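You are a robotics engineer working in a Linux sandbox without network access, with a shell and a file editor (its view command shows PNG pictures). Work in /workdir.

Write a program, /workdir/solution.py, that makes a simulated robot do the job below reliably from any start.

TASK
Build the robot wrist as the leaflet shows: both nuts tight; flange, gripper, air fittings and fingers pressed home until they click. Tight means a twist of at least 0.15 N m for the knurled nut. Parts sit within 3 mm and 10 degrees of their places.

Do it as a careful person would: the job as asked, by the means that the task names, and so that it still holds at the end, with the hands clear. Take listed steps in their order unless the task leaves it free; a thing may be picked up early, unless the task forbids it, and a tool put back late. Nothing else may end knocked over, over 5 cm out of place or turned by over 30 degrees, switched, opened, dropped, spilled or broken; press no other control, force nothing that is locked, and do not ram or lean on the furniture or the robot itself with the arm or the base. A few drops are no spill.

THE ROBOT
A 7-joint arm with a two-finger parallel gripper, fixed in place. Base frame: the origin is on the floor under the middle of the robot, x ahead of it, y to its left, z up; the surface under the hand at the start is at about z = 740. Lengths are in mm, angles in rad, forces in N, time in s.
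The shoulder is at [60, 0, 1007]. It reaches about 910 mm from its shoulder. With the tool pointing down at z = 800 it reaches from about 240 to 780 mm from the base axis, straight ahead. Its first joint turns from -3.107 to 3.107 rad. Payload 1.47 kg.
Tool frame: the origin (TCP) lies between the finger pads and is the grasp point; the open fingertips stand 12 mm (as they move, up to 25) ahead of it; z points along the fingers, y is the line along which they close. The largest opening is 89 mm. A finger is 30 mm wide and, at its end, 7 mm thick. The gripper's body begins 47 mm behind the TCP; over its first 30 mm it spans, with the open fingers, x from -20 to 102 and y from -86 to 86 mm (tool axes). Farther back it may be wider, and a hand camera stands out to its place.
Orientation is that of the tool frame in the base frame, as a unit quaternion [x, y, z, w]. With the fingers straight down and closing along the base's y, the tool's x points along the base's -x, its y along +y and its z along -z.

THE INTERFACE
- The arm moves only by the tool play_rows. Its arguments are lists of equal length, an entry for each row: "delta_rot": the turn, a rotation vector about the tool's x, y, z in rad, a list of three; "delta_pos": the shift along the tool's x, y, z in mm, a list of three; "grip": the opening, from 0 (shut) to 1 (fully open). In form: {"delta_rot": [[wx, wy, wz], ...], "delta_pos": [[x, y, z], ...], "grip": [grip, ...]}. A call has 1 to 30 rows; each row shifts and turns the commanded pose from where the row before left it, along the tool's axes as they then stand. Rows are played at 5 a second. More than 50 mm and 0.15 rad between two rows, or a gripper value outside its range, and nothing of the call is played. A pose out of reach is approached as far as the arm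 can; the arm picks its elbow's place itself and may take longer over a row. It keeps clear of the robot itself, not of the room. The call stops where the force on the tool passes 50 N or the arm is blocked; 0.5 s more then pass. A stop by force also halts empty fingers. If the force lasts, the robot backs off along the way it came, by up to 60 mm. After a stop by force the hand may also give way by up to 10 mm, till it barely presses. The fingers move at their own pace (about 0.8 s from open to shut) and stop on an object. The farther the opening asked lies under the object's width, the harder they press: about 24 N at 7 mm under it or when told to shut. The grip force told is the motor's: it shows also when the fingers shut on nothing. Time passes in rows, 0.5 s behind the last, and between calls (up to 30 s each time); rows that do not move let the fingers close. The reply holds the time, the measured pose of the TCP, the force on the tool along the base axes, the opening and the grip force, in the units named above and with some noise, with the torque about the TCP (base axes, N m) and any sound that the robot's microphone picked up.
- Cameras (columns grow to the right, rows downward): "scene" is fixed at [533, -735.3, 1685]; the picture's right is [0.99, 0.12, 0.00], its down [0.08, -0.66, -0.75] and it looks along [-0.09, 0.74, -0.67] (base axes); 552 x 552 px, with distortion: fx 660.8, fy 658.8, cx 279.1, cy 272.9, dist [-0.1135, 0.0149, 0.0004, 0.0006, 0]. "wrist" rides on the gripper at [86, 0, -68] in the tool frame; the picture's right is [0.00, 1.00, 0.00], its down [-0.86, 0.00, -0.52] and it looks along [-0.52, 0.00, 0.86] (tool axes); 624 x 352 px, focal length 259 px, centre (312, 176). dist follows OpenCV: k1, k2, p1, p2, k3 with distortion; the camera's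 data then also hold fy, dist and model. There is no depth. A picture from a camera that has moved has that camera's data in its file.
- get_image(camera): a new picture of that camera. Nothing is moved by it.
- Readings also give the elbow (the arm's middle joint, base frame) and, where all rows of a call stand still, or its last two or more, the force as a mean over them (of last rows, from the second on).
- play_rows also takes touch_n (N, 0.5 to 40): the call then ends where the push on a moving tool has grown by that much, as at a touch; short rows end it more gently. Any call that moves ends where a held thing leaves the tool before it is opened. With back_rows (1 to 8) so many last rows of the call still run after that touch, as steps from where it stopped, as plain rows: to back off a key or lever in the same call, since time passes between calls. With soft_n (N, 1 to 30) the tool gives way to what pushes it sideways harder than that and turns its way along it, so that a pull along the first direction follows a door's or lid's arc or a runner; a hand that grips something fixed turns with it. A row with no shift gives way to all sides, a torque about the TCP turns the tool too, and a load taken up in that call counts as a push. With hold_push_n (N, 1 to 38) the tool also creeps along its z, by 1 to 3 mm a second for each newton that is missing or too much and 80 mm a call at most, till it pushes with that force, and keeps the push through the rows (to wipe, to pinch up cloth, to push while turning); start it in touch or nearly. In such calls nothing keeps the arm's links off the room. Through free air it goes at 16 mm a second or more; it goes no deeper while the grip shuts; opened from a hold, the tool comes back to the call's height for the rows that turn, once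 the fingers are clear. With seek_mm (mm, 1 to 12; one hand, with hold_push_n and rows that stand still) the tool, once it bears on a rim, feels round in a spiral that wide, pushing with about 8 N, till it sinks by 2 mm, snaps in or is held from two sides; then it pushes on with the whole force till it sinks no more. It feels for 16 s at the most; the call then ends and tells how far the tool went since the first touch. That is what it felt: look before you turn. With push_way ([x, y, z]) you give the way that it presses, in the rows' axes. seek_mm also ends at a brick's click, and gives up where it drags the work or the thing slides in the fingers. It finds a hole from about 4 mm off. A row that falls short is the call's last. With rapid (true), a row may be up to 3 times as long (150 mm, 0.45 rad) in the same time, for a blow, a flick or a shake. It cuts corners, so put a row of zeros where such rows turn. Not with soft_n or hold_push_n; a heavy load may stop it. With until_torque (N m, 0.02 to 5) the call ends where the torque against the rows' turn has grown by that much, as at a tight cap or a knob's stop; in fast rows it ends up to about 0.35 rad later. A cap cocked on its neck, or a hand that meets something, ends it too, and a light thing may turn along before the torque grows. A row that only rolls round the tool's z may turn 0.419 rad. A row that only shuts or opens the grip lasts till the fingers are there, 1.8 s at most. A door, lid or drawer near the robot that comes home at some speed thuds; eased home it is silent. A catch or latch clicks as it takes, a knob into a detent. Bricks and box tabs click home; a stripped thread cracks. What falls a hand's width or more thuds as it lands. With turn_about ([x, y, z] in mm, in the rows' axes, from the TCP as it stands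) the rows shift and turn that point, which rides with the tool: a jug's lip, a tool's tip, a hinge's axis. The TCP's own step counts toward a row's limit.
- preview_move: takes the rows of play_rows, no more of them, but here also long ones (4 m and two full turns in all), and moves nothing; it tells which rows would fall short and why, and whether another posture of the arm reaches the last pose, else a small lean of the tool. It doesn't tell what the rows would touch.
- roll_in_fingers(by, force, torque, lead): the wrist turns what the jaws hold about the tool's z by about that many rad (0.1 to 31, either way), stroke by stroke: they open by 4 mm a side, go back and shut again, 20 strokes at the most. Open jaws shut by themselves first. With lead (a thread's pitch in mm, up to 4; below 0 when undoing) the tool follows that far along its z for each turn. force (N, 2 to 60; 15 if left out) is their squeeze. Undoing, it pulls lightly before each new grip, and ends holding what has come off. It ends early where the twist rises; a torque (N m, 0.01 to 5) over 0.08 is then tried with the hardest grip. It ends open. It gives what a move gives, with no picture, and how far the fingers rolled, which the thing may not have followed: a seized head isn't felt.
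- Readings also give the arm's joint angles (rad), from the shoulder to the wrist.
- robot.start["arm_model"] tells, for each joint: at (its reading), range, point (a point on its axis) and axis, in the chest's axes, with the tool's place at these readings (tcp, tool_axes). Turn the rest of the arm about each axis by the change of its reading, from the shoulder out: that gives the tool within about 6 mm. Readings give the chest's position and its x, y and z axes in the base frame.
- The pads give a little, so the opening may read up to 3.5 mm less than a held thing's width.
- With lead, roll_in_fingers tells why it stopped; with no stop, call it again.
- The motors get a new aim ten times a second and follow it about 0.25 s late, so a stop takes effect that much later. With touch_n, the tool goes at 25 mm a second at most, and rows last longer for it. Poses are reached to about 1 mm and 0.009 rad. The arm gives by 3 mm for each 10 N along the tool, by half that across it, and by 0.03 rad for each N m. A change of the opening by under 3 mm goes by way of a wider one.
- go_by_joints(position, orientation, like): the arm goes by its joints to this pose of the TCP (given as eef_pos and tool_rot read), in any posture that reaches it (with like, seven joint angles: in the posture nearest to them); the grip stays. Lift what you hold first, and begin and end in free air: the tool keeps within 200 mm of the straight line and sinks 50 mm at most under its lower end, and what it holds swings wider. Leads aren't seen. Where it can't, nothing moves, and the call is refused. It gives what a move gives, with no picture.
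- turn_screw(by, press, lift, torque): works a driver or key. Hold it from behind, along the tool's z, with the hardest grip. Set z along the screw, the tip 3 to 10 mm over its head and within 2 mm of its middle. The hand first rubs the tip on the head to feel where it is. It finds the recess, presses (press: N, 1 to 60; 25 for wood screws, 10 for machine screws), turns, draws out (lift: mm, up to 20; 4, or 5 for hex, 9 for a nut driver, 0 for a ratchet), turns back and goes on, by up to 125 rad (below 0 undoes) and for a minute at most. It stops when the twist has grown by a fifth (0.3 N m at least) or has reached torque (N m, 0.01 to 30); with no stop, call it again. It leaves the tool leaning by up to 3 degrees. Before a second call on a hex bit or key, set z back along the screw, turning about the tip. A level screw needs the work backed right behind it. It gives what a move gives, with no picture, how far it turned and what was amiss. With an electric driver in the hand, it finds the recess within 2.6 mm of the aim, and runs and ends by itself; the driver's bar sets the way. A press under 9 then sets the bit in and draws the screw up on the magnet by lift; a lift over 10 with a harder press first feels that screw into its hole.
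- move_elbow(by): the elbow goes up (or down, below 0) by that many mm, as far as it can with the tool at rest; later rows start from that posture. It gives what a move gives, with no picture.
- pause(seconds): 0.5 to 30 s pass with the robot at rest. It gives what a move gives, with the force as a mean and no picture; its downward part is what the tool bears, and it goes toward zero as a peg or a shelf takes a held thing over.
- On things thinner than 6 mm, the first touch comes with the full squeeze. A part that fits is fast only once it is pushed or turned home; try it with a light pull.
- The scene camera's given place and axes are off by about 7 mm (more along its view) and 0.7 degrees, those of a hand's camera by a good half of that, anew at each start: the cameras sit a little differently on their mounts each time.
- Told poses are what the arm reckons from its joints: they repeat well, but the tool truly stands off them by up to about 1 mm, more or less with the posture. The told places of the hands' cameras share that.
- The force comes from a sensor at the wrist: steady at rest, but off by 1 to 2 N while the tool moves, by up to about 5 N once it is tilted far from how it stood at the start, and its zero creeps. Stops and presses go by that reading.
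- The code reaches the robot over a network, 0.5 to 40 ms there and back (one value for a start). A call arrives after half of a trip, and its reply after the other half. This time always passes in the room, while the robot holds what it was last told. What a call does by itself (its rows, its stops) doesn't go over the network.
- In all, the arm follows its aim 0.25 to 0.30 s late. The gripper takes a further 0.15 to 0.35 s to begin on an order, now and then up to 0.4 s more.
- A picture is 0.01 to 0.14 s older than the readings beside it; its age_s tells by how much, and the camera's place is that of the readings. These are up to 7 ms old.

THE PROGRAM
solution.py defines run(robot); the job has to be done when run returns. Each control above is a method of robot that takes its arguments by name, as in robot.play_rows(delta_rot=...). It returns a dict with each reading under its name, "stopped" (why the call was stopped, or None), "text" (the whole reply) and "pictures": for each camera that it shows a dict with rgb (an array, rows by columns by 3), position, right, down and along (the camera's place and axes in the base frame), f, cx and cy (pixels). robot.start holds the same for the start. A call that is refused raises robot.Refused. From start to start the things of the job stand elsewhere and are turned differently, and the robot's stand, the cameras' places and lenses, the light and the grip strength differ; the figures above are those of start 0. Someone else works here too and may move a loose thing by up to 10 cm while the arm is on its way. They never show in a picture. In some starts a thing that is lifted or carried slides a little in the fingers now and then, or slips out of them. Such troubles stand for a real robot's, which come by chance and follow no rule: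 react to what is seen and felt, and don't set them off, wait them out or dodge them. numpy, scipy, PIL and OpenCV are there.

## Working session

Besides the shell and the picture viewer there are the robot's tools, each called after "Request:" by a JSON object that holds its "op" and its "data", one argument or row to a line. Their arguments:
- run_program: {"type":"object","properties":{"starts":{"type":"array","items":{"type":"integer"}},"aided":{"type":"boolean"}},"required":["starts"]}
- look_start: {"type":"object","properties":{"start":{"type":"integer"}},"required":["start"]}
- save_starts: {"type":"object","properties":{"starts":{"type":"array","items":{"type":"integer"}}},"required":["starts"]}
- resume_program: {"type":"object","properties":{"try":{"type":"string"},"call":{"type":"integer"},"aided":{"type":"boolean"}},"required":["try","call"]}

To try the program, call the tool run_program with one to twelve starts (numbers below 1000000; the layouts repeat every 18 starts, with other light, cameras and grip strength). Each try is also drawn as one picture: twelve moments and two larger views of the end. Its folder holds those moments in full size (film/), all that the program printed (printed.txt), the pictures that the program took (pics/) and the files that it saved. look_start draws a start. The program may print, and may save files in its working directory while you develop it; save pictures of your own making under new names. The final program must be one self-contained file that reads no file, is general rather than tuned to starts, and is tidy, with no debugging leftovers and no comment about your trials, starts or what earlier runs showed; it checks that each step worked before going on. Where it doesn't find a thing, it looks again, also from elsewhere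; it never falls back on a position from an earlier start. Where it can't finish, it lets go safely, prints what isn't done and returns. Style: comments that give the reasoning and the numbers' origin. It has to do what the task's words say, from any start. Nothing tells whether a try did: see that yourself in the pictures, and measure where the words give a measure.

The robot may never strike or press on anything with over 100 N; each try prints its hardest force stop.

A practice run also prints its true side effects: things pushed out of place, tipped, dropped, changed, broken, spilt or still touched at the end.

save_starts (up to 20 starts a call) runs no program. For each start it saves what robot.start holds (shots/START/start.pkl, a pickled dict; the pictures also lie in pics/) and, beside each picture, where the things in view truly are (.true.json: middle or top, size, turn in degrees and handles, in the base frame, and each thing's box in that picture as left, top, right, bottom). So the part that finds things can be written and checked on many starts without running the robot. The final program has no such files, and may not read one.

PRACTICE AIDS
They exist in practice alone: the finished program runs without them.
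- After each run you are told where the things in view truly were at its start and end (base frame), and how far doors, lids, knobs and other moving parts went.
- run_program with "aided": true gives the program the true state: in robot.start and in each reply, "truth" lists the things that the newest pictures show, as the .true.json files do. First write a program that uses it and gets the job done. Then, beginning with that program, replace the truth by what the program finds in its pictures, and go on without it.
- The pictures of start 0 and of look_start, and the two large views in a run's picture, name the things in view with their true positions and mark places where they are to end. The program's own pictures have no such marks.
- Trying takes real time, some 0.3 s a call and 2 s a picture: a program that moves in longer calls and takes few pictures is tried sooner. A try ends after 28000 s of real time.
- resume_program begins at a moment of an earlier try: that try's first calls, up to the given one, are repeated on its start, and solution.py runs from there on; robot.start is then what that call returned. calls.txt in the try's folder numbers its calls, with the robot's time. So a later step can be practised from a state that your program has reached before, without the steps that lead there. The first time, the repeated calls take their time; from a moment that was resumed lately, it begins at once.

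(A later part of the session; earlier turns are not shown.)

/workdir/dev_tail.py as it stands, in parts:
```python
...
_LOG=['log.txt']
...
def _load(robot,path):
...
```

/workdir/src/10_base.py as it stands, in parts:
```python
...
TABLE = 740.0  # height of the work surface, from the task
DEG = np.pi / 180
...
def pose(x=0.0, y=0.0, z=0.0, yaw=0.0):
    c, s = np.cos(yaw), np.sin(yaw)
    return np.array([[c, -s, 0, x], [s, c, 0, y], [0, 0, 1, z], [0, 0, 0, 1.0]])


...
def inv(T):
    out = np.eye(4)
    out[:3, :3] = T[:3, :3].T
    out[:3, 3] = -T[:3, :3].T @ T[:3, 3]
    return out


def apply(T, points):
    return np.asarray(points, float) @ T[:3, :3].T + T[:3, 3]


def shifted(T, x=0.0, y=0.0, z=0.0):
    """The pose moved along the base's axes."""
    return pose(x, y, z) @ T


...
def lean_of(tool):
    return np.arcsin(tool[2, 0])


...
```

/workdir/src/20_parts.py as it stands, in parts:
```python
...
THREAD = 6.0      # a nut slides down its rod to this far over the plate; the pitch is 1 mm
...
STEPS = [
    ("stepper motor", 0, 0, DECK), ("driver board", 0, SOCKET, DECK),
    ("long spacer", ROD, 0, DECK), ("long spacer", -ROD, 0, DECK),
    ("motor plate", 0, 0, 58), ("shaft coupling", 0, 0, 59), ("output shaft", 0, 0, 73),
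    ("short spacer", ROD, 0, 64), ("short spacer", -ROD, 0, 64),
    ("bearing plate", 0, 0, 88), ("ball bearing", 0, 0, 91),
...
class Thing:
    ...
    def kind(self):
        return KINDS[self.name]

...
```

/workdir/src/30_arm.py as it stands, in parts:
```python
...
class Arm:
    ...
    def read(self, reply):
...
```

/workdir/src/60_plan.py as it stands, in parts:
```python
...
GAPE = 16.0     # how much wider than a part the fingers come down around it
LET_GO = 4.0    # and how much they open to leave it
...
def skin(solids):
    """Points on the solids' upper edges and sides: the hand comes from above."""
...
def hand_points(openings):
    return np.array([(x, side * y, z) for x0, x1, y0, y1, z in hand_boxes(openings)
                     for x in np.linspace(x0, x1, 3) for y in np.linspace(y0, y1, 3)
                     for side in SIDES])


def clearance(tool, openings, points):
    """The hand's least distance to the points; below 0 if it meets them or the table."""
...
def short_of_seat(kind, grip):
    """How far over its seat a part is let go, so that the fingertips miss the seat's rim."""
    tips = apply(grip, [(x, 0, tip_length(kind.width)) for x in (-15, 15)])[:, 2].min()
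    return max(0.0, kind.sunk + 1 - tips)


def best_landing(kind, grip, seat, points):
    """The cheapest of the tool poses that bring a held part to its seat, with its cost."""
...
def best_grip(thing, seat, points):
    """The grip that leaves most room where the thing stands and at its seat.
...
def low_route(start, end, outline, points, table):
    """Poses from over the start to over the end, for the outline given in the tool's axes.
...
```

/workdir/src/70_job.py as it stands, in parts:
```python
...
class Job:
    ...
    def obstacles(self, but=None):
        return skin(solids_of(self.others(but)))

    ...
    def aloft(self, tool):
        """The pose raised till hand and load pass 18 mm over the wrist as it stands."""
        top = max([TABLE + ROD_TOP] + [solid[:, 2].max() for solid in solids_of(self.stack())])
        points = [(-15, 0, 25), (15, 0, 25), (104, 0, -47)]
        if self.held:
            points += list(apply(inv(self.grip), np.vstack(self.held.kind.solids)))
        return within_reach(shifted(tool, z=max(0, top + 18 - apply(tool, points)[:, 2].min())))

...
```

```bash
                    self.push(force)
        log("   pressed", arm.tool[:3, 3] - tool[:3, 3], arm.latched)
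        height = arm.tool[2, 3] - tool[2, 3]
        arm.move(shifted(arm.aim, z=12))
        return max(height, SEATED) if arm.latched < clicks and height > -SEATED else height

    def tighten(self):
        """Screws the last nut down till the twist rises, and feels that it is on the plate."""
        arm, nut = self.arm, self.built.pop()
        try:
            for _ in range(3):
                thing = Thing(nut.name, self.frame.pose @ nut.pose)
                grip = pointing_down(0, 0, 3 + tip_length(nut.kind.width), 0)
                self.come_down(best_landing(nut.kind, grip, thing.pose, self.obstacles())[1],
                               thing, nut.kind.width + 8)
                tight = self.roll()
                nut.pose[2, 3] = 96
                height = self.press(nut)
                if tight and abs(height) < 1:
                    return
                nut.pose[2, 3] += np.clip(height, 0, THREAD)
            raise Trouble("it doesn't come tight on the plate")
        finally:
            self.built.append(nut)

    def roll(self):
        """Turns the nut between the fingers. True once it resists with the twist asked for."""
        arm, axis = self.arm, self.arm.aim.copy()
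        # Six turns take three calls.
        for _ in range(4):
            stopped = arm.call("roll_in_fingers", by=31, force=15, torque=TIGHT, lead=1.0) or ""
            arm.grip = arm.opening
            log("   roll", arm.reply["t"], arm.tool[:3, 3] - axis[:3, 3], arm.opening, extra(arm.reply))
            slipped = re.search(r"at about ([\\d.]+) N m", stopped)
            if "torque asked" in stopped or slipped and float(slipped[1]) > 0.17:
                return True
            arm.move(pointing_down(*axis[:2, 3], arm.aim[2, 3], yaw_of(arm.aim)))
        return False

    # -- one step after the other

    def find(self, name):
        """A loose part of that name, standing upright."""
        thing = next((thing for thing in self.loose if thing.name == name), None)
        if not thing:
            raise Trouble("it is not in sight")
        return thing

    def add(self, name, x, y, z):
        """Fits a part, or finishes fitting one that was left at its seat."""
        part = Thing(name, pose(yaw=self.twist) @ pose(x, y, z))
        if not self.charted:
            self.survey()
        thing = None if self.offered else self.find(name)
        for _ in range(3):
            if thing:
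                self.pick(thing, self.frame.pose @ part.pose, self.offered)
                felt = self.put(part.pose)
                if self.looks_fitted(part) and felt:
                    break
            height, seat = self.press(part), self.frame.pose @ part.pose
            if abs(height) < SEATED:
                break
            self.offered = height > 0
            thing = (Thing(name, shifted(seat, z=height), ground=seat[2, 3] + part.kind.sunk)
                     if self.offered else self.find(name))
        else:
            raise Trouble("it doesn't go home")
        self.offered = False
        self.built.append(part)
        if name in ("tool flange", "gripper body"):
            self.twist = yaw_of(part.pose)

    def let_go(self):
        """Puts what the hand still holds back where it came from, and opens the fingers."""
        thing = self.held
        if self.holding():
            self.offered = apart(thing.pose, self.frame.pose) < 60
            self.glide(shifted(thing.pose @ self.grip, z=30))
            self.insert(thing.pose, 14)
            self.loose.append(thing)
            if thing.pose[2, 3] == TABLE + thing.kind.rests and thing.name in ON_HOLDER:
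                self.on_holder[thing.name] = ON_HOLDER[thing.name]
        self.release(8)

    def persist(self, name, action, *arguments):
        """Does something; if that goes wrong, lets go, looks round and tries again."""
        for attempt in range(ATTEMPTS):
            try:
                if attempt:
                    self.let_go()
                return action(*arguments)
            except Trouble as why:
                print(f"{name}: {why}")
                log("TROUBLE", name, why, self.arm.tool, self.arm.reply["t"])
                self.charted = False
        raise Trouble(f"the {name} could not be fitted")

    def step(self, name, *place):
        self.persist(name, self.add, name, *place)
        if name == "knurled nut":
            if SKIP_NUTS: return  # dev
            self.persist(name, self.tighten)


'''
open(p,'w').write(new)
p='/workdir/src/10_base.py'; s=open(p).read()
s=s.replace('from dataclasses import','import re\nfrom dataclasses import'); open(p,'w').write(s)
p='/workdir/dev_tail.py'; s=open(p).read()
a=s.index('def log_frame'); b=s.index('def log_stock'); s=s[:a]+s[b:]
s=s.replace("_R=[]\n","_R=[]; SKIP_NUTS=False\n")
a=s.index('def _save'); b=s.index('def _truth')
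s=s[:a]+'''def _save(job,k):
    ids={}
    def enc(b):
        if isinstance(b,Thing): return ('T',id(b),b.name,b.pose,b.kind.falls.index(b.fall) if b.fall else None,b.ground)
        if isinstance(b,list): return ('L',[enc(t) for t in b])
        return ('B',vars(b)) if isinstance(b,Table) else ('V',b)
    d={a:enc(b) for a,b in vars(job).items() if a not in('arm','views','chart_im')}
    _pk.dump(dict(n=job.arm.robot.n,k=k,job=d,arm={a:b for a,b in vars(job.arm).items() if a not in('robot','reply')},reply={a:b for a,b in job.arm.reply.items() if a!='pictures'}),open('state%02d.pkl'%k,'wb'))
def _load(robot,path):
    s=_pk.load(open(path,'rb')); r=_Robot(robot,s['n']); r.start=s['reply']; job=Job(r); ids={}
    def dec(e):
        if e[0]=='T' and len(e)==2: return Thing(*e[1])
        if e[0]=='T': return ids.setdefault(e[1],Thing(e[2],e[3],None if e[4] is None else KINDS[e[2]].falls[e[4]],e[5]))
        return [dec(x) if x[0]=='T' else Thing(*x) for x in e[1]] if e[0]=='L' else Table(**e[1]) if e[0]=='B' else e[1]
    for a,e in s['job'].items(): setattr(job,a,dec(e))
    vars(job.arm).update(s['arm'])
    return job,s['k']
'''+s[b:]
open(p,'w').write(s)
E
cat > mk.sh <<'E'
#!/bin/bash
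# [EXP=file] [NUTS=1] mk.sh LAST [state file]
cd /workdir; cat src/*.py dev_tail.py $EXP > solution.py
echo "LAST=${1:-99}" >> solution.py
[ -z "$NUTS" ] && echo "SKIP_NUTS=True" >> solution.py
if [ -n "$2" ]; then echo "RESUME='/workdir/$2'" >> solution.py; python3 -c "import pickle;print('call',pickle.load(open('$2','rb'))['n'])"; else echo "RESUME=None" >> solution.py; fi
python3 -m py_compile solution.py
E
./mk.sh 99; python3 -m pyflakes solution.py 2>/dev/null | head; cat tplan.py
```

```text
import glob
exec(''.join(open(f).read() for f in sorted(glob.glob('/workdir/src/*.py')))+open('dev_tail.py').read())
import sys
class R: Refused=Exception; start=None
job,k=_load(R,sys.argv[1])
name,x,y,z=STEPS[k]; th=next(t for t in job.loose if t.name==name); kind=th.kind
pts=job.obstacles(but=th)
for yaw in kind.flats:
    g=grip_on(kind,yaw,0); print(clearance(th.pose@g,(kind.width,kind.width+GAPE),pts),clearance(job.frame.pose@pose(x,y,z)@g,(kind.width,kind.width+LET_GO),pts))
```

```bash
cd /workdir && wc -l src/*.py && cat > tplan.py <<'E'
# offline: is there a grip and a route for every step, in each surveyed layout?
import glob,sys,time,types
exec('\n'.join(open(f).read() for f in sorted(glob.glob('/workdir/src/*.py')))+open('dev_tail.py').read())
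_LOG[0]='tmp/tp.log'
class R: Refused=Exception; start=None
for f in sys.argv[1:]:
    job,k=_load(R,f); out=[]; t0=time.time()
    for name,x,y,z in STEPS:
        th=next(t for t in job.loose if t.name==name); kind=th.kind; pts=job.obstacles(but=th); seat=job.frame.pose@pose(x,y,z)
        g=best_grip(th,seat,pts); job.loose.remove(th)
        if g is None: out.append(name+' NONE')
        else:
            c,tool=best_landing(kind,g,seat,pts); job.held,job.grip=th,g
            r=low_route(th.pose@g,job.aloft(tool),np.vstack([hand_points([kind.width]),apply(inv(g),skin(kind.solids))]),pts,job.table); job.held=None
            h=np.array([(T@inv(g))[2,3]-TABLE for T in r])
            out.append('%s%s l%.0f r%.0f/%.1f n%d h%.0f'%(name.split()[0][:2],name.split()[1][0],lean_of(g)/DEG,clearance(th.pose@g,(kind.width,kind.width+GAPE),pts),clearance(shifted(tool,z=short_of_seat(kind,g)),(kind.width,kind.width+LET_GO),pts),len(r),np.median(h)))
        job.built.append(Thing(name,pose(x,y,z-(THREAD if 'nut' in name else 0))))
    print(f,'%.0fs'%(time.time()-t0),' | '.join(out))
E
python3 tplan.py runs/020_start[1-8]/state00.pkl
```

```text
  121 src/10_base.py
  170 src/20_parts.py
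  162 src/30_arm.py
  248 src/40_vision.py
  286 src/50_survey.py
  159 src/60_plan.py
  501 src/70_job.py
 1647 total
runs/020_start1/state00.pkl 2s stm l0 r40/6.1 n34 h30 | drb l0 r25/3.2 n19 h47 | los l0 r40/5.2 n21 h41 | los l0 r35/5.2 n9 h63 | mop l0 r8/0.7 n14 h79 | shc l0 r21/5.6 n11 h26 | ous l0 r46/6.4 n21 h30 | shs l0 r44/4.0 n17 h57 | shs l0 r50/4.0 n23 h20 | bep l0 r2/16.4 n14 h74 | bab l0 r5/8.1 n14 h65 | knn l0 r26/8.1 n16 h32 | knn l0 r50/8.1 n15 h41 | tof l0 r50/7.8 n27 h20 | gripper body NONE | aif l4 r21/3.4 n14 h56 | aif l-4 r13/3.4 n15 h156 | grf l0 r41/3.0 n15 h42 | grf l0 r17/3.0 n10 h103
runs/020_start2/state00.pkl 2s stm l0 r45/6.1 n17 h20 | drb l0 r25/3.2 n24 h50 | los l0 r23/5.2 n23 h35 | los l0 r50/5.2 n17 h20 | mop l0 r9/0.7 n19 h41 | shc l0 r16/5.4 n9 h131 | ous l0 r17/6.4 n24 h27 | shs l0 r25/4.0 n19 h30 | shs l0 r50/4.0 n12 h39 | bep l0 r2/16.4 n18 h39 | bab l0 r5/8.2 n15 h118 | knn l0 r32/8.1 n13 h64 | knn l16 r14/8.1 n23 h32 | tof l0 r20/7.8 n12 h119 | grb l0 r50/6.8 n22 h30 | aif l-4 r50/3.4 n18 h69 | aif l0 r20/1.9 n14 h63 | grf l0 r21/3.0 n20 h38 | grf l0 r50/3.0 n15 h41
runs/020_start3/state00.pkl 2s stm l0 r17/6.1 n31 h41 | drb l0 r25/3.2 n15 h47 | los l16 r50/5.2 n26 h24 | los l0 r32/5.2 n24 h25 | mop l0 r8/0.7 n22 h58 | shc l-4 r2/4.3 n15 h50 | ous l0 r28/6.4 n15 h22 | shs l0 r26/4.0 n27 h30 | shs l0 r22/4.0 n15 h53 | bep l28 r3/16.7 n23 h85 | bab l0 r5/8.1 n13 h63 | knn l0 r28/8.1 n16 h35 | knn l16 r44/8.1 n21 h32 | tof l0 r50/7.8 n16 h35 | grb l0 r23/6.8 n24 h71 | aif l4 r31/3.4 n26 h30 | aif l-4 r50/3.4 n17 h61 | grf l40 r1/14.6 n14 h144 | grf l0 r50/3.0 n28 h20
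runs/020_start4/state00.pkl 2s stm l0 r20/6.1 n20 h38 | drb l0 r25/3.2 n16 h30 | los l4 r31/6.1 n15 h20 | los l0 r29/5.2 n15 h50 | mop l0 r8/0.7 n14 h37 | shc l0 r40/5.6 n18 h33 | ous l8 r50/7.0 n29 h20 | shs l0 r32/4.0 n13 h57 | shs l0 r26/4.0 n21 h30 | bep l0 r2/16.4 n14 h52 | bab l0 r5/8.1 n12 h48 | knn l0 r50/8.1 n24 h32 | knn l0 r21/8.0 n11 h63 | tof l0 r22/7.8 n20 h24 | grb l0 r35/6.8 n15 h115 | aif l4 r28/3.4 n14 h90 | aif l-4 r14/3.5 n18 h62 | grf l20 r50/10.7 n28 h27 | grf l0 r50/3.0 n16 h51
runs/020_start5/state00.pkl 2s stm l0 r30/6.1 n13 h68 | drb l0 r25/3.2 n20 h39 | los l0 r47/5.2 n16 h20 | los l0 r39/5.2 n17 h20 | mop l0 r9/0.7 n19 h40 | shc l0 r25/6.1 n14 h45 | ous l0 r28/6.4 n23 h30 | shs l0 r31/4.0 n27 h30 | shs l0 r22/4.0 n8 h93 | bep l0 r2/16.4 n21 h47 | bab l0 r5/8.2 n16 h48 | knn l0 r50/8.0 n14 h20 | knn l0 r46/8.0 n28 h20 | tof l0 r21/7.8 n20 h114 | grb l0 r50/6.8 n20 h20 | aif l4 r20/3.4 n17 h24 | aif l-4 r49/3.4 n11 h118 | grf l0 r36/3.0 n11 h86 | grf l0 r50/3.0 n27 h20
runs/020_start6/state00.pkl 2s stm l0 r44/6.1 n10 h123 | drb l0 r25/3.2 n23 h44 | los l0 r50/5.2 n14 h48 | los l0 r22/5.2 n17 h30 | mop l0 r9/0.7 n13 h84 | shc l0 r19/3.5 n17 h22 | ous l0 r23/6.4 n36 h34 | shs l0 r14/4.0 n19 h25 | shs l0 r50/4.0 n15 h20 | bep l0 r2/16.4 n11 h65 | bab l0 r5/8.1 n19 h48 | knn l0 r31/8.1 n15 h32 | knn l0 r16/8.0 n14 h110 | tof l0 r50/7.8 n19 h69 | grb l0 r18/6.8 n22 h20 | aif l4 r46/3.4 n26 h20 | aif l-4 r50/3.4 n25 h20 | gripper finger NONE | grf l0 r50/3.0 n30 h20
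runs/020_start7/state00.pkl 2s stm l0 r18/6.1 n15 h41 | drb l0 r25/3.2 n16 h30 | los l0 r33/5.2 n26 h35 | los l0 r17/5.2 n17 h34 | mop l0 r7/0.7 n33 h70 | shc l0 r17/6.1 n23 h41 | ous l0 r12/6.4 n17 h33 | shs l16 r50/6.0 n30 h30 | shs l0 r26/4.0 n19 h20 | bep l0 r2/16.4 n33 h85 | bab l0 r5/8.1 n13 h48 | knn l0 r26/8.1 n16 h32 | knn l0 r36/8.0 n15 h59 | tof l0 r35/7.8 n17 h20 | grb l0 r50/6.8 n25 h60 | aif l4 r31/3.4 n13 h99 | aif l-4 r46/3.4 n11 h102 | grf l0 r50/3.0 n30 h42 | grf l0 r41/3.0 n31 h30
runs/020_start8/state00.pkl 2s stm l0 r21/6.1 n21 h44 | drb l0 r25/3.2 n24 h47 | los l0 r21/5.2 n19 h20 | los l0 r20/5.2 n8 h78 | mop l0 r6/0.7 n18 h82 | shc l0 r45/5.8 n18 h20 | ous l0 r24/6.4 n12 h32 | shs l0 r18/4.0 n31 h30 | shs l0 r37/4.0 n11 h51 | bearing plate NONE | bab l0 r5/8.2 n16 h90 | knn l0 r23/8.1 n16 h32 | knn l0 r45/8.1 n10 h55 | tof l0 r28/7.8 n10 h133 | grb l0 r24/6.8 n20 h26 | aif l4 r39/3.4 n22 h30 | aif l4 r50/3.5 n32 h20 | grf l0 r20/3.0 n19 h30 | grf l0 r50/3.0 n16 h24
```

```bash
cd /workdir && ls && wc -l src/*.py && cat mk.sh dev_tail.py && cat src/10*.py src/20*.py
```

```text
__pycache__
crops.py
dev_tail.py
geo.py
lg.sh
lib.py
m1.py
m2.py
m3.py
m4.py
mk.sh
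old
pics
runs
shots
solution.py
src
start0
sw.py
tmp
tplan.py
tsurvey.py
vis.py
  121 src/10_base.py
  170 src/20_parts.py
  162 src/30_arm.py
  248 src/40_vision.py
  286 src/50_survey.py
  159 src/60_plan.py
  501 src/70_job.py
 1647 total
#!/bin/bash
# [EXP=file] [NUTS=1] mk.sh LAST [state file]
cd /workdir; cat src/*.py dev_tail.py $EXP > solution.py
echo "LAST=${1:-99}" >> solution.py
[ -z "$NUTS" ] && echo "SKIP_NUTS=True" >> solution.py
if [ -n "$2" ]; then echo "RESUME='/workdir/$2'" >> solution.py; python3 -c "import pickle;print('call',pickle.load(open('$2','rb'))['n'])"; else echo "RESUME=None" >> solution.py; fi
python3 -m py_compile solution.py

# ===== development tail =====
import pickle as _pk, os as _os, time as _time, traceback as _tb, copy as _copy
np.set_printoptions(precision=2,suppress=True,linewidth=200)
def _fmt(a):
    if isinstance(a,np.ndarray) and a.shape==(4,4):
        return '<%.2f %.2f %.2f | %.1f %.1f %.1f>'%(*a[:3,3],*(rotvec_of(a)/DEG))
    if isinstance(a,(float,np.floating)): return '%.2f'%a
    return str(a)
_LOG=['log.txt']
def log(*a): print(*[_fmt(x) for x in a],file=open(_LOG[0],'a'))
_STD={'stopped','text','t','eef_pos','tool_rot','force','ft_torque','opening','grasp_force','joint angles','elbow','chest position','chest axes','truth','pictures',"joints allow a turn about the tool's z of",'mean force'}
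def extra(r): return {k:(v[:70] if isinstance(v,str) else v) for k,v in r.items() if k not in _STD or (k=='stopped' and v) if not k.startswith('stopped in')}
_shown=[]
def show(view,kind,T):
    uv=view.project(apply(T,view.edges(kind,T)[:,:3])); c=(uv.min(0)+uv.max(0))/2; r=np.ptp(uv,axis=0).max()/2+14; s=80/r
    im=cv2.warpAffine(view.rgb[:,:,::-1],np.array([[s,0,80-s*c[0]],[0,s,80-s*c[1]]]),(160,160),flags=cv2.INTER_CUBIC)
    im=(255*(im/255.)**.7).astype(np.uint8)
    for q in ((uv-c)*s+80)[::2]: cv2.circle(im,(int(q[0]*16),int(q[1]*16)),10,(255,0,255),-1,cv2.LINE_AA,4)
    cv2.putText(im,str(_R[0].n if _R else ''),(2,12),0,.4,(0,255,255))
    _shown.append(im); ims=_shown+[im*0]*(-len(_shown)%12)
    cv2.imwrite('shown.png',np.vstack([np.hstack(ims[i:i+12]) for i in range(0,len(ims),12)]))
def log_stock(job,chart,name=None):
    im=np.dstack([60*chart.top+150*chart.taken()]*3).astype(np.uint8); im[(chart.top>0)&~np.any([l.open for l in chart.layers],0)]=(80,0,0)
    for f in job.loose+job.strays+[job.frame,job.holder,job.rest,job.leaflet]:
        if not f: continue
        for s in f.solids()[:2]: cv2.polylines(im,[chart.cell(s[:len(s)//2]).round().astype(np.int32)],1,(255,0,255) if f in job.strays else (0,0,255))
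        cv2.putText(im,'%s%.0f'%(f.name.split()[0][:2]+f.name.split()[-1][0],getattr(f,'share',0)*100),tuple(chart.cell(f.pose[:3,3]).astype(int)+[4,-4]),0,.33,(0,255,0))
    job.chart_im=im
    if _R: cv2.imwrite('chart%d.png'%job.sweeps,im)
    miss=[s[0] for s in STEPS[len(job.built):]]
    for t in job.loose: miss.remove(t.name)
    job.miss=miss
    log('STOCK missing',miss,'strays',[t.name for t in job.strays],'least %.2f'%min([getattr(t,'share',1) for t in job.loose]+[1]),'cpu %.0f'%_time.process_time())
_R=[]; SKIP_NUTS=False
class _Robot:
    def __init__(s,robot,n=0): s.r=robot; s.n=n; s.Refused=robot.Refused; s.start=robot.start; s.last_truth=[]; _R[:]=[s]
    def __getattr__(s,name):
        def f(**k):
            s.n+=1; d=getattr(s.r,name)(**k)
            if 'truth' in d: s.last_truth=d['truth']
            if d.get('heard'): log('      [heard %d]'%s.n,d['heard'])
            if d.get('stopped') and 'touch_n' not in k and 'hold_push_n' not in k and name!='roll_in_fingers': log('      [stopped %d]'%s.n,d['stopped'])
            return d
        return f
def _save(job,k):
    ids={}
    def enc(b):
        if isinstance(b,Thing): return ('T',id(b),b.name,b.pose,b.kind.falls.index(b.fall) if b.fall else None,b.ground)
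        if isinstance(b,list): return ('L',[enc(t) for t in b])
        return ('B',vars(b)) if isinstance(b,Table) else ('V',b)
    d={a:enc(b) for a,b in vars(job).items() if a not in('arm','views','chart_im')}
    _pk.dump(dict(n=job.arm.robot.n,k=k,job=d,arm={a:b for a,b in vars(job.arm).items() if a not in('robot','reply')},reply={a:b for a,b in job.arm.reply.items() if a!='pictures'}),open('state%02d.pkl'%k,'wb'))
def _load(robot,path):
    s=_pk.load(open(path,'rb')); r=_Robot(robot,s['n']); r.start=s['reply']; job=Job(r); ids={}
    def dec(e):
        if e[0]=='T' and len(e)==2: return Thing(*e[1])
        if e[0]=='T': return ids.setdefault(e[1],Thing(e[2],e[3],None if e[4] is None else KINDS[e[2]].falls[e[4]],e[5]))
        return [dec(x) if x[0]=='T' else Thing(*x) for x in e[1]] if e[0]=='L' else Table(**e[1]) if e[0]=='B' else e[1]
    for a,e in s['job'].items(): setattr(job,a,dec(e))
    vars(job.arm).update(s['arm'])
    return job,s['k']
def _truth(job,name):
    out=[]
    for t in job.arm.robot.last_truth:
        p=apply(inv(job.frame.pose),t['centre'])
        if t['name']==name and np.hypot(*p[:2])<80: out.append(p.round(1).tolist()+[round(wrap(t['yaw']-yaw_of(job.frame.pose)/DEG,360)),t['tilt']])
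    return out
def run(robot):
    job,k0=_load(robot,RESUME) if RESUME else (Job(_Robot(robot)),0)
    try:
        if LAST<0: job.survey(); _save(job,0); return
        for k in range(k0,min(len(STEPS),LAST+1)):
            _save(job,k); log('STEP',k,STEPS[k][0],'call',job.arm.robot.n,'t',job.arm.reply['t'])
            job.step(*STEPS[k])
            if job.arm.robot.last_truth: log('   truth',_truth(job,STEPS[k][0]))
        _save(job,k+1); log('END latched',job.arm.latched,'t',job.arm.reply['t'])
    except Exception:
        log('FAILED',_tb.format_exc())
"""Builds the robot wrist of the leaflet.

The wrist camera surveys the table and is then calibrated on the wrist frame. Each part
in turn is looked at closely, gripped, checked in the hand, felt into its place and
checked there, by the height at which it stopped, by its click and by a new picture.

Lengths are in mm and angles in rad. Poses are 4 x 4 matrices in the base frame.
"""
import re
from dataclasses import dataclass, field

import cv2
import numpy as np
from scipy.spatial.transform import Rotation

TABLE = 740.0  # height of the work surface, from the task
DEG = np.pi / 180


class Trouble(Exception):
    """A step did not go as planned. The text says what was seen or felt."""


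# ---------------------------------------------------------------------------- geometry

def pose(x=0.0, y=0.0, z=0.0, yaw=0.0):
    c, s = np.cos(yaw), np.sin(yaw)
    return np.array([[c, -s, 0, x], [s, c, 0, y], [0, 0, 1, z], [0, 0, 0, 1.0]])


def turn(rotvec):
    T = np.eye(4)
    T[:3, :3] = cv2.Rodrigues(np.asarray(rotvec, float))[0]
    return T


def inv(T):
    out = np.eye(4)
    out[:3, :3] = T[:3, :3].T
    out[:3, 3] = -T[:3, :3].T @ T[:3, 3]
    return out


def apply(T, points):
    return np.asarray(points, float) @ T[:3, :3].T + T[:3, 3]


def shifted(T, x=0.0, y=0.0, z=0.0):
    """The pose moved along the base's axes."""
    return pose(x, y, z) @ T


def yaw_of(T):
    return np.arctan2(T[1, 0], T[0, 0])


def lean_of(tool):
    return np.arcsin(tool[2, 0])


def at_height(T, z):
    return shifted(T, z=z - T[2, 3])


def wrap(angle, period=2 * np.pi):
    return (angle + period / 2) % period - period / 2


def rotvec_of(T):
    return Rotation.from_matrix(T[:3, :3]).as_rotvec()


def apart(A, B):
    """Distance of two poses, seen from above."""
    return float(np.hypot(*(A[:2, 3] - B[:2, 3])))


def pointing_down(x, y, z, yaw, lean=0.0):
    """A tool pose: its x (the camera's side) along yaw, its fingers leaning that way."""
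    return pose(x, y, z, yaw) @ np.diag([1.0, -1, -1, 1]) @ turn([0, lean, 0])


def disc(radius, x=0.0, y=0.0):
    a = np.arange(32) * np.pi / 16
    return np.c_[x + radius * np.cos(a), y + radius * np.sin(a)]


def slab(length, width, corner=0.0, x=0.0, y=0.0):
    """A rectangle with cut corners."""
    a, b, c = length / 2, width / 2, corner
    half = [(a, c - b), (a, b - c), (a - c, b), (c - a, b)] if c else [(a, -b), (a, b)]
    return np.vstack([half, -np.array(half)]) + [x, y]


def key(radius, flat):
    """A round section with two flats, which face along y."""
    a = np.arcsin(flat / radius) * np.array([-1, -1 / 3, 1 / 3, 1])
    half = radius * np.c_[np.cos(a), np.sin(a)]
    return np.vstack([half, -half])


def along_loop(corners, step):
    """Evenly spaced samples of a closed polygon; a row is a point and its tangent."""
    sides = np.roll(corners, -1, 0) - corners
    lengths = np.linalg.norm(sides, axis=1) + 1e-9
    ends = np.cumsum(lengths)
    count = max(12, 2 * int(ends[-1] / step / 2))
    s = (np.arange(count) + 0.5) * ends[-1] / count
    i = np.searchsorted(ends, s)
    tangents = sides[i] / lengths[i, None]
    return np.c_[corners[i] + tangents * (s - ends[i] + lengths[i])[:, None], tangents]


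def rim(outline, z, step=1.5):
    return along_loop(np.c_[outline, np.full(len(outline), z)], step)


def prism(outline, low, high):
    return np.vstack([np.c_[outline, np.full(len(outline), z)] for z in (low, high)])


# --------------------------------------------------------------------------- the parts
# All sizes were measured on close pictures of the parts. A part's origin is the middle of
# its underside, and its axes are those that it has in the finished wrist: x along the
# line of the two rods, y away from the board's socket.

@dataclass
class Fall:
    """A way in which a part can lie on the table."""
    width: float              # between the pads
    pinch: float              # where along the part the lower corner of the fingers goes
    spin: float = 0.0         # its turn about its own axis: at 0 its +x side is down
    dip: float = 0.0          # how its top end slopes down
    ground: float = 0.0       # height of what the fingertips must stay over


@dataclass
class Kind:
    colour: str
    solids: list              # convex pieces: what it hides and what the hand must miss
    rims: list                # edges that are seen from above
    outline: int = None       # the solid whose silhouette is fitted as well
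    turns: int = 0            # how often it repeats in a full turn; 0: it is round
    rests: float = 0.0        # height of its underside over the table, as laid out
    width: float = 0.0        # between the pads
    tips: float = 0.0         # how far down it the fingertips go: as far as its seat lets them
    flats: tuple = ()         # the tool's yaws on it that meet flats; none: any yaw
    lead: float = 0.0         # how far over its seat it first meets the wrist
    sunk: float = -np.inf     # how far its seat lies under the face on which the fingers land
    key: float = 1.0          # how far from its axis it is held against turning there
    pierced: bool = False     # a rod or a shaft stands out of it there
    clicks: bool = False
    falls: tuple = ()
    height: float = field(init=False)

    def __post_init__(self):
        self.rims = np.vstack(self.rims)
        self.height = max(solid[:, 2].max() for solid in self.solids)

    def lying(self, fall):
        """Its pose when it lies over the origin with its top end toward +x."""
        T = turn([0, np.pi / 2 + fall.dip, 0]) @ pose(z=-self.height / 2, yaw=fall.spin)
        return shifted(T, z=-apply(T, np.vstack(self.solids))[:, 2].min())


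ROD = 46.0        # the rods stand this far from the frame's middle
ROD_TOP = 113.0
DECK = 20.0       # top of the frame's black plate, on which the stack is built
SOCKET = -37.0    # y of the board's socket
THREAD = 6.0      # a nut slides down its rod to this far over the plate; the pitch is 1 mm
SIDES = (1, -1)
ALONG, ACROSS = (0.0, np.pi), (np.pi / 2, -np.pi / 2)
PLATE = slab(114, 52, 10)

KINDS = {
    "frame": Kind(
        "any", [prism(slab(160, 130, 6), 0, 9), prism(slab(118, 82, 8, y=-7), 9, DECK),
         prism(slab(50, 50), DECK, 28), prism(slab(47, 11, y=SOCKET), DECK, 29)]
        + [prism(disc(3, s * ROD), DECK, ROD_TOP) for s in SIDES],
        [rim(slab(160.3, 130.2, 6), 9, 4), rim(slab(118, 82, 8, y=-7), 17.7, 3),
         rim(slab(47.5, 11.4, y=SOCKET), 28.6, 2)], turns=1),
    "holder": Kind(
        "grey", [prism(slab(180, 100, 4), 0, 10), prism(disc(8, 62, 30), 10, 26)],
        [rim(slab(180.2, 100, 4), 10, 4)]
        + [rim(slab(8.6, 12.6, x=x, y=-30), 10, 1) for x in (-62, -22)], turns=1),
    # An A3 sheet that leans back by 28 degrees against its prop; the origin is at its foot.
    "leaflet": Kind(
        "any", [np.c_[np.vstack([slab(200, 420, x=100), slab(4, 420, x=140)]), [0] * 4 + [265] * 4]],
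        [np.zeros((0, 6))], turns=1),
    "plate rest": Kind(
        "grey", [prism(slab(10, 150, x=32 * s), 0, 12) for s in SIDES] + [prism(slab(54, 12), 0, 3)],
        [rim(slab(10, 150, x=32 * s), 12, 4) for s in SIDES], turns=2),
    "stepper motor": Kind(
        "grey", [prism(slab(42, 42, 4), 0, 38), prism(disc(4), 38, 51),
                 prism(slab(16, 7, y=24.5), 3, 12)],
        [rim(slab(42, 42, 4), 37.8, 2)]
        + [rim(disc(1.2, 15.5 * a, 15.5 * b), 38.5) for a in SIDES for b in SIDES],
        turns=1, width=42, tips=14.5, flats=ALONG, lead=10, key=21,
        falls=(Fall(42, 30), Fall(42, 30, np.pi / 2), Fall(42, 30, np.pi))),
    "driver board": Kind(
        "green", [prism(slab(36, 1.6), 0, 42), prism(slab(16, 6, y=-3.8), 13, 29)],
        [rim(slab(36, 1.6), 42)], outline=0,
        turns=1, rests=4, width=1.6, tips=31, flats=ALONG, lead=9, key=18,
        falls=(Fall(16, 21, -np.pi / 2, ground=1.6), Fall(36, 26, np.pi / 2))),
    "long spacer": Kind(
        "grey", [prism(disc(9), 0, 38)], [rim(disc(9), 37.8), rim(disc(3.2), 37.8)],
        width=18, tips=26, lead=ROD_TOP - DECK, pierced=True, falls=(Fall(18, 22),)),
    "motor plate": Kind(
        "grey", [prism(PLATE, 0, 6)],
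        [rim(PLATE, 6, 3), rim(disc(11.6), 6, 2)] + [rim(disc(3.4, s * ROD), 6) for s in SIDES],
        turns=2, rests=12, width=52, tips=-0.5, flats=ALONG, lead=ROD_TOP - 58, key=ROD,
        pierced=True),
    "shaft coupling": Kind(
        "orange", [prism(disc(10), 0, 24)], [rim(disc(10), 24), rim(key(5.25, 4.2), 24, 0.6)],
        turns=2, width=20, tips=7.5, lead=10, key=4, falls=(Fall(20, 18),)),
    # Fallen, the shaft rests on its collar and on its top end.
    "output shaft": Kind(
        "grey", [prism(disc(8), 10, 15), prism(disc(5), 15, 29), prism(key(4, 3), 0, 38)],
        [rim(disc(8), 14.3), rim(key(4.05, 3), 37.3, 0.5)],
        turns=2, width=10, tips=16.5, lead=10, key=4, falls=(Fall(10, 23, dip=12 * DEG),)),
    "short spacer": Kind(
        "black", [prism(disc(8.9), 0.3, 23.7)], [rim(disc(3.2), 23.7)], outline=0,
        width=18, tips=4, lead=ROD_TOP - 64, pierced=True, falls=(Fall(18, 18),)),
    "bearing plate": Kind(
        "black", [prism(PLATE, 0, 7.7)],
        [rim(disc(13.1), 7.7, 3)] + [rim(disc(3.3, s * ROD), 7.7) for s in SIDES], outline=0,
        turns=2, rests=12, width=52, tips=-7, flats=ALONG, lead=ROD_TOP - 88, key=ROD,
        pierced=True),
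    "ball bearing": Kind(
        "grey", [prism(disc(13), 0, 8)], [rim(disc(r), 8) for r in (13, 10.8, 7.2)],
        rests=19, width=26, tips=-2, lead=20, sunk=5, pierced=True),
    "knurled nut": Kind(
        "yellow", [prism(disc(10.7), 0.3, 12.7)], [rim(disc(10.7), 12.7), rim(disc(3.1), 12.7)],
        width=22, tips=2, lead=ROD_TOP - 102, pierced=True, falls=(Fall(22, 13),)),
    "tool flange": Kind(
        "grey", [prism(disc(20), 0, 10)] + [prism(disc(2.5, 13 * s), 10, 17) for s in SIDES],
        [rim(disc(20), 9.7, 2), rim(key(4.3, 3.3), 9.7, 1)]
        + [rim(disc(2.5, 13 * s), 16.2) for s in SIDES],
        turns=2, width=40, tips=0, lead=9, key=4, clicks=True),
    "gripper body": Kind(
        "red", [prism(slab(56, 46, 5), 0.3, 29.5)],
        [rim(slab(7.9, 11.7, x=19 * s), 29.6) for s in SIDES]
        + [rim(disc(2.3, y=14 * s), 29.5) for s in SIDES], outline=0,
        turns=2, width=46, tips=6, flats=ALONG, lead=7, key=13, clicks=True),
    "air fitting": Kind(
        "blue", [prism(disc(6), 6, 16.5), prism(disc(4.7), 16.5, 21), prism(disc(2.3), 0, 6)],
        [rim(disc(1.7), 21.3), rim(disc(4.7), 20.3)], outline=0,
        width=12, tips=8.5, lead=6, clicks=True, falls=(Fall(12, 14),)),
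    "gripper finger": Kind(
        "red", [prism(slab(12, 18, 1.3), 9, 40.5), prism(slab(8, 12), 0, 42)],
        [rim(slab(12, 17.6, 1.4), 40.3)], outline=0,
        turns=2, width=18, tips=25, flats=ALONG, lead=8, key=6, clicks=True,
        falls=(Fall(18, 24), Fall(12, 22, np.pi / 2))),
}

# The leaflet's order: each part with the place of its underside in the frame's axes.
STEPS = [
    ("stepper motor", 0, 0, DECK), ("driver board", 0, SOCKET, DECK),
    ("long spacer", ROD, 0, DECK), ("long spacer", -ROD, 0, DECK),
    ("motor plate", 0, 0, 58), ("shaft coupling", 0, 0, 59), ("output shaft", 0, 0, 73),
    ("short spacer", ROD, 0, 64), ("short spacer", -ROD, 0, 64),
    ("bearing plate", 0, 0, 88), ("ball bearing", 0, 0, 91),
    ("knurled nut", ROD, 0, 96 + THREAD), ("knurled nut", -ROD, 0, 96 + THREAD),
    ("tool flange", 0, 0, 102), ("gripper body", 0, 0, 112),
    ("air fitting", 0, 14, 135), ("air fitting", 0, -14, 135),
    ("gripper finger", 19, 0, 134), ("gripper finger", -19, 0, 134),
]
# Two parts wait on the holder, in its axes: the board in a slot, the bearing on a peg.
ON_HOLDER = {"driver board": pose(0, 28, 4), "ball bearing": pose(62, 30, 19)}
PLATES = ("bearing plate", "motor plate")


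@dataclass(eq=False)
class Thing:
    name: str
    pose: np.ndarray
    fall: Fall = None      # how it lies, if it doesn't stand
    ground: float = TABLE  # height of the face around it

    @property
    def kind(self):
        return KINDS[self.name]

    def solids(self):
        return [apply(self.pose, solid) for solid in self.kind.solids]


def solids_of(things):
    return [solid for thing in things if thing for solid in thing.solids()]
```

```bash
cd /workdir && cat src/30*.py
```

```text
# ----------------------------------------------------------------------------- the arm

OPEN = 89.0
SHOULDER = np.array([60.0, 0.0, 1007.0])
# From robot.start["arm_model"]: shoulder to elbow, elbow to wrist, and the wrist's place
# beside the tool's axis and behind the TCP.
UPPER_ARM, FOREARM, WRIST_ASIDE, WRIST_BEHIND = 297.7, 351.2, 76.0, 247.0
ROLL_LIMIT = 2.9  # the last joint ends at 3.05


def tip_length(opening):
    """How far the fingertips stand ahead of the TCP: they swing on links 54 mm long."""
    return 25.25 - 54.3 + np.sqrt(54.3 ** 2 - ((opening - 19) / 2) ** 2)


def spare_reach(tool):
    """By how much the arm could still stretch in this pose; below 0 it is out of reach."""
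    x, y, z = apply(inv(tool), SHOULDER)
    return UPPER_ARM + FOREARM - np.hypot(np.hypot(x, y) - WRIST_ASIDE, z + WRIST_BEHIND)


def bearing_of(T):
    return np.arctan2(T[1, 3] - SHOULDER[1], T[0, 3] - SHOULDER[0])


def roll_of(tool):
    """About the last joint's angle: 0 with the camera facing away from the robot."""
    return wrap(bearing_of(tool) - yaw_of(tool))


def within_reach(tool):
    """The pose, drawn in toward the robot till the elbow keeps a slight bend."""
    b = bearing_of(tool)
    while spare_reach(tool) < 4:
        tool = shifted(tool, -2 * np.cos(b), -2 * np.sin(b))
    return tool


def wrist_of(tool):
    """Where the wrist is with the whole arm in one upright plane, and the tool's lean in it."""
    out = pose(yaw=bearing_of(tool))[:3, 0]
    lean = np.arcsin(tool[:3, 2] @ out)
    aside = np.cos(lean) * out + [0, 0, np.sin(lean)]
    return tool[:3, 3] - WRIST_BEHIND * tool[:3, 2] - WRIST_ASIDE * aside, lean


def elbow_up(tool):
    """Joint angles near the pose, with the elbow far from the things on the table."""
    b, (wrist, lean) = bearing_of(tool), wrist_of(tool)
    wrist = apply(pose(yaw=-b), wrist - SHOULDER)
    d = min(np.linalg.norm(wrist), UPPER_ARM + FOREARM - 0.1)
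    rise = np.arccos((UPPER_ARM ** 2 + d ** 2 - FOREARM ** 2) / (2 * UPPER_ARM * d))
    bend = np.arccos((d ** 2 - UPPER_ARM ** 2 - FOREARM ** 2) / (2 * UPPER_ARM * FOREARM))
    # The elbow's offsets turn the two links by 0.177 and 0.223 rad against their joints.
    q2 = np.arctan2(wrist[0], wrist[2]) - rise - 0.177
    q4 = bend + 0.4
    return [b, q2, 0.0, q4, 0.0, np.pi - lean - q2 - q4, roll_of(tool)]


class Arm:
    """Moves the tool to absolute poses.

    Rows count from the commanded pose, not from the measured one, so that is kept here:
    aiming from the measured pose would add the last move's error to the next.
    """

    def __init__(self, robot):
        self.robot = robot
        self.latched = 0  # catches heard to snap shut, less those heard to pop open
        self.read(robot.start)
        self.aim = self.tool.copy()
        self.grip = OPEN

    def read(self, reply):
        self.reply = reply
        self.tool = turn(Rotation.from_quat(reply["tool_rot"]).as_rotvec())
        self.tool[:3, 3] = reply["eef_pos"]
        self.opening = reply["opening"]
        self.force = np.array(reply.get("mean force", reply["force"]), float)
        heard = str(reply.get("heard", ""))
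        self.latched += heard.count("snap") - heard.count("pop")
        return reply["stopped"]

    def call(self, control, **arguments):
        """A control that moves the tool by itself; rows go on from where it ends."""
        stopped = self.read(getattr(self.robot, control)(**arguments))
        self.aim = self.tool.copy()
        return stopped

    def play(self, poses, **options):
        """Plays one row to each pose and returns why the arm stopped, if it did."""
        for first in range(0, len(poses), 30):
            path = [self.aim] + list(poses[first:first + 30])
            rows = [inv(a) @ b for a, b in zip(path, path[1:])]
            stopped = self.read(self.robot.play_rows(
                delta_rot=[rotvec_of(row).tolist() for row in rows],
                delta_pos=[row[:3, 3].tolist() for row in rows],
                grip=[self.grip / OPEN] * len(rows), **options))
            self.aim = path[-1].copy()
            if stopped and "row's line" in stopped:
                way = path[-1][:3, 3] - path[0][:3, 3]
                way /= np.linalg.norm(way) + 1e-9
                self.aim[:3, 3] += way * (way @ (self.tool[:3, 3] - self.aim[:3, 3]))
            elif stopped or "hold_push_n" in options or "soft_n" in options:
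                self.aim = self.tool.copy()
            if stopped:
                return stopped
        return None

    def line(self, start, end, step):
        shift, spin = end[:3, 3] - start[:3, 3], rotvec_of(inv(start) @ end)
        count = int(max(np.linalg.norm(shift) / step, np.linalg.norm(spin) / 0.12)) + 1
        return [shifted(start @ turn(spin * k / count), *(shift * k / count))
                for k in range(1, count + 1)]

    def move(self, *corners, step=30, halts=1):
        """Straight through free air by way of the corners, with so many still rows at each."""
        path, start = [], self.aim
        for corner in corners:
            path += self.line(start, corner, step) + [corner] * halts
            start = corner
        stopped = self.play(path)
        if not stopped and self.missed(start) > 1.5:
            self.aim = self.tool.copy()
            stopped = self.play(self.line(self.aim, start, step) + [start])
        if stopped or self.missed(start) > 3.5:
            self.aim = self.tool.copy()
            raise Trouble("the arm stopped on its way: " + (stopped or "it fell short"))

    def missed(self, tool):
        return np.linalg.norm(self.tool[:3, 3] - tool[:3, 3])

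    def feel(self, force, *legs):
        """Along the legs till the push has grown by that force. True if it has.

        A leg is a pose and the length of a row on the way to it. The arm stops a good
        row late, so short rows make a soft touch.
        """
        path, start = [], self.aim
        for end, step in legs:
            path += self.line(start, end, step)
            start = end
        return bool(self.play(path + [start], touch_n=force))

    def swing(self, tool):
        """A long move high over the table, ending with the elbow up."""
        try:
            stopped = self.call("go_by_joints", position=tool[:3, 3].tolist(),
                                orientation=Rotation.from_matrix(tool[:3, :3]).as_quat().tolist(),
                                like=[float(q) for q in elbow_up(tool)])
        except self.robot.Refused as why:
            log("REFUSED", tool, why)
            return self.move(tool)
        if stopped:
            raise Trouble("the arm stopped on its way: " + stopped)
        self.aim = tool.copy()

    def fingers(self, opening):
        self.grip = float(np.clip(opening, 0, OPEN))
        self.play([self.aim])
```

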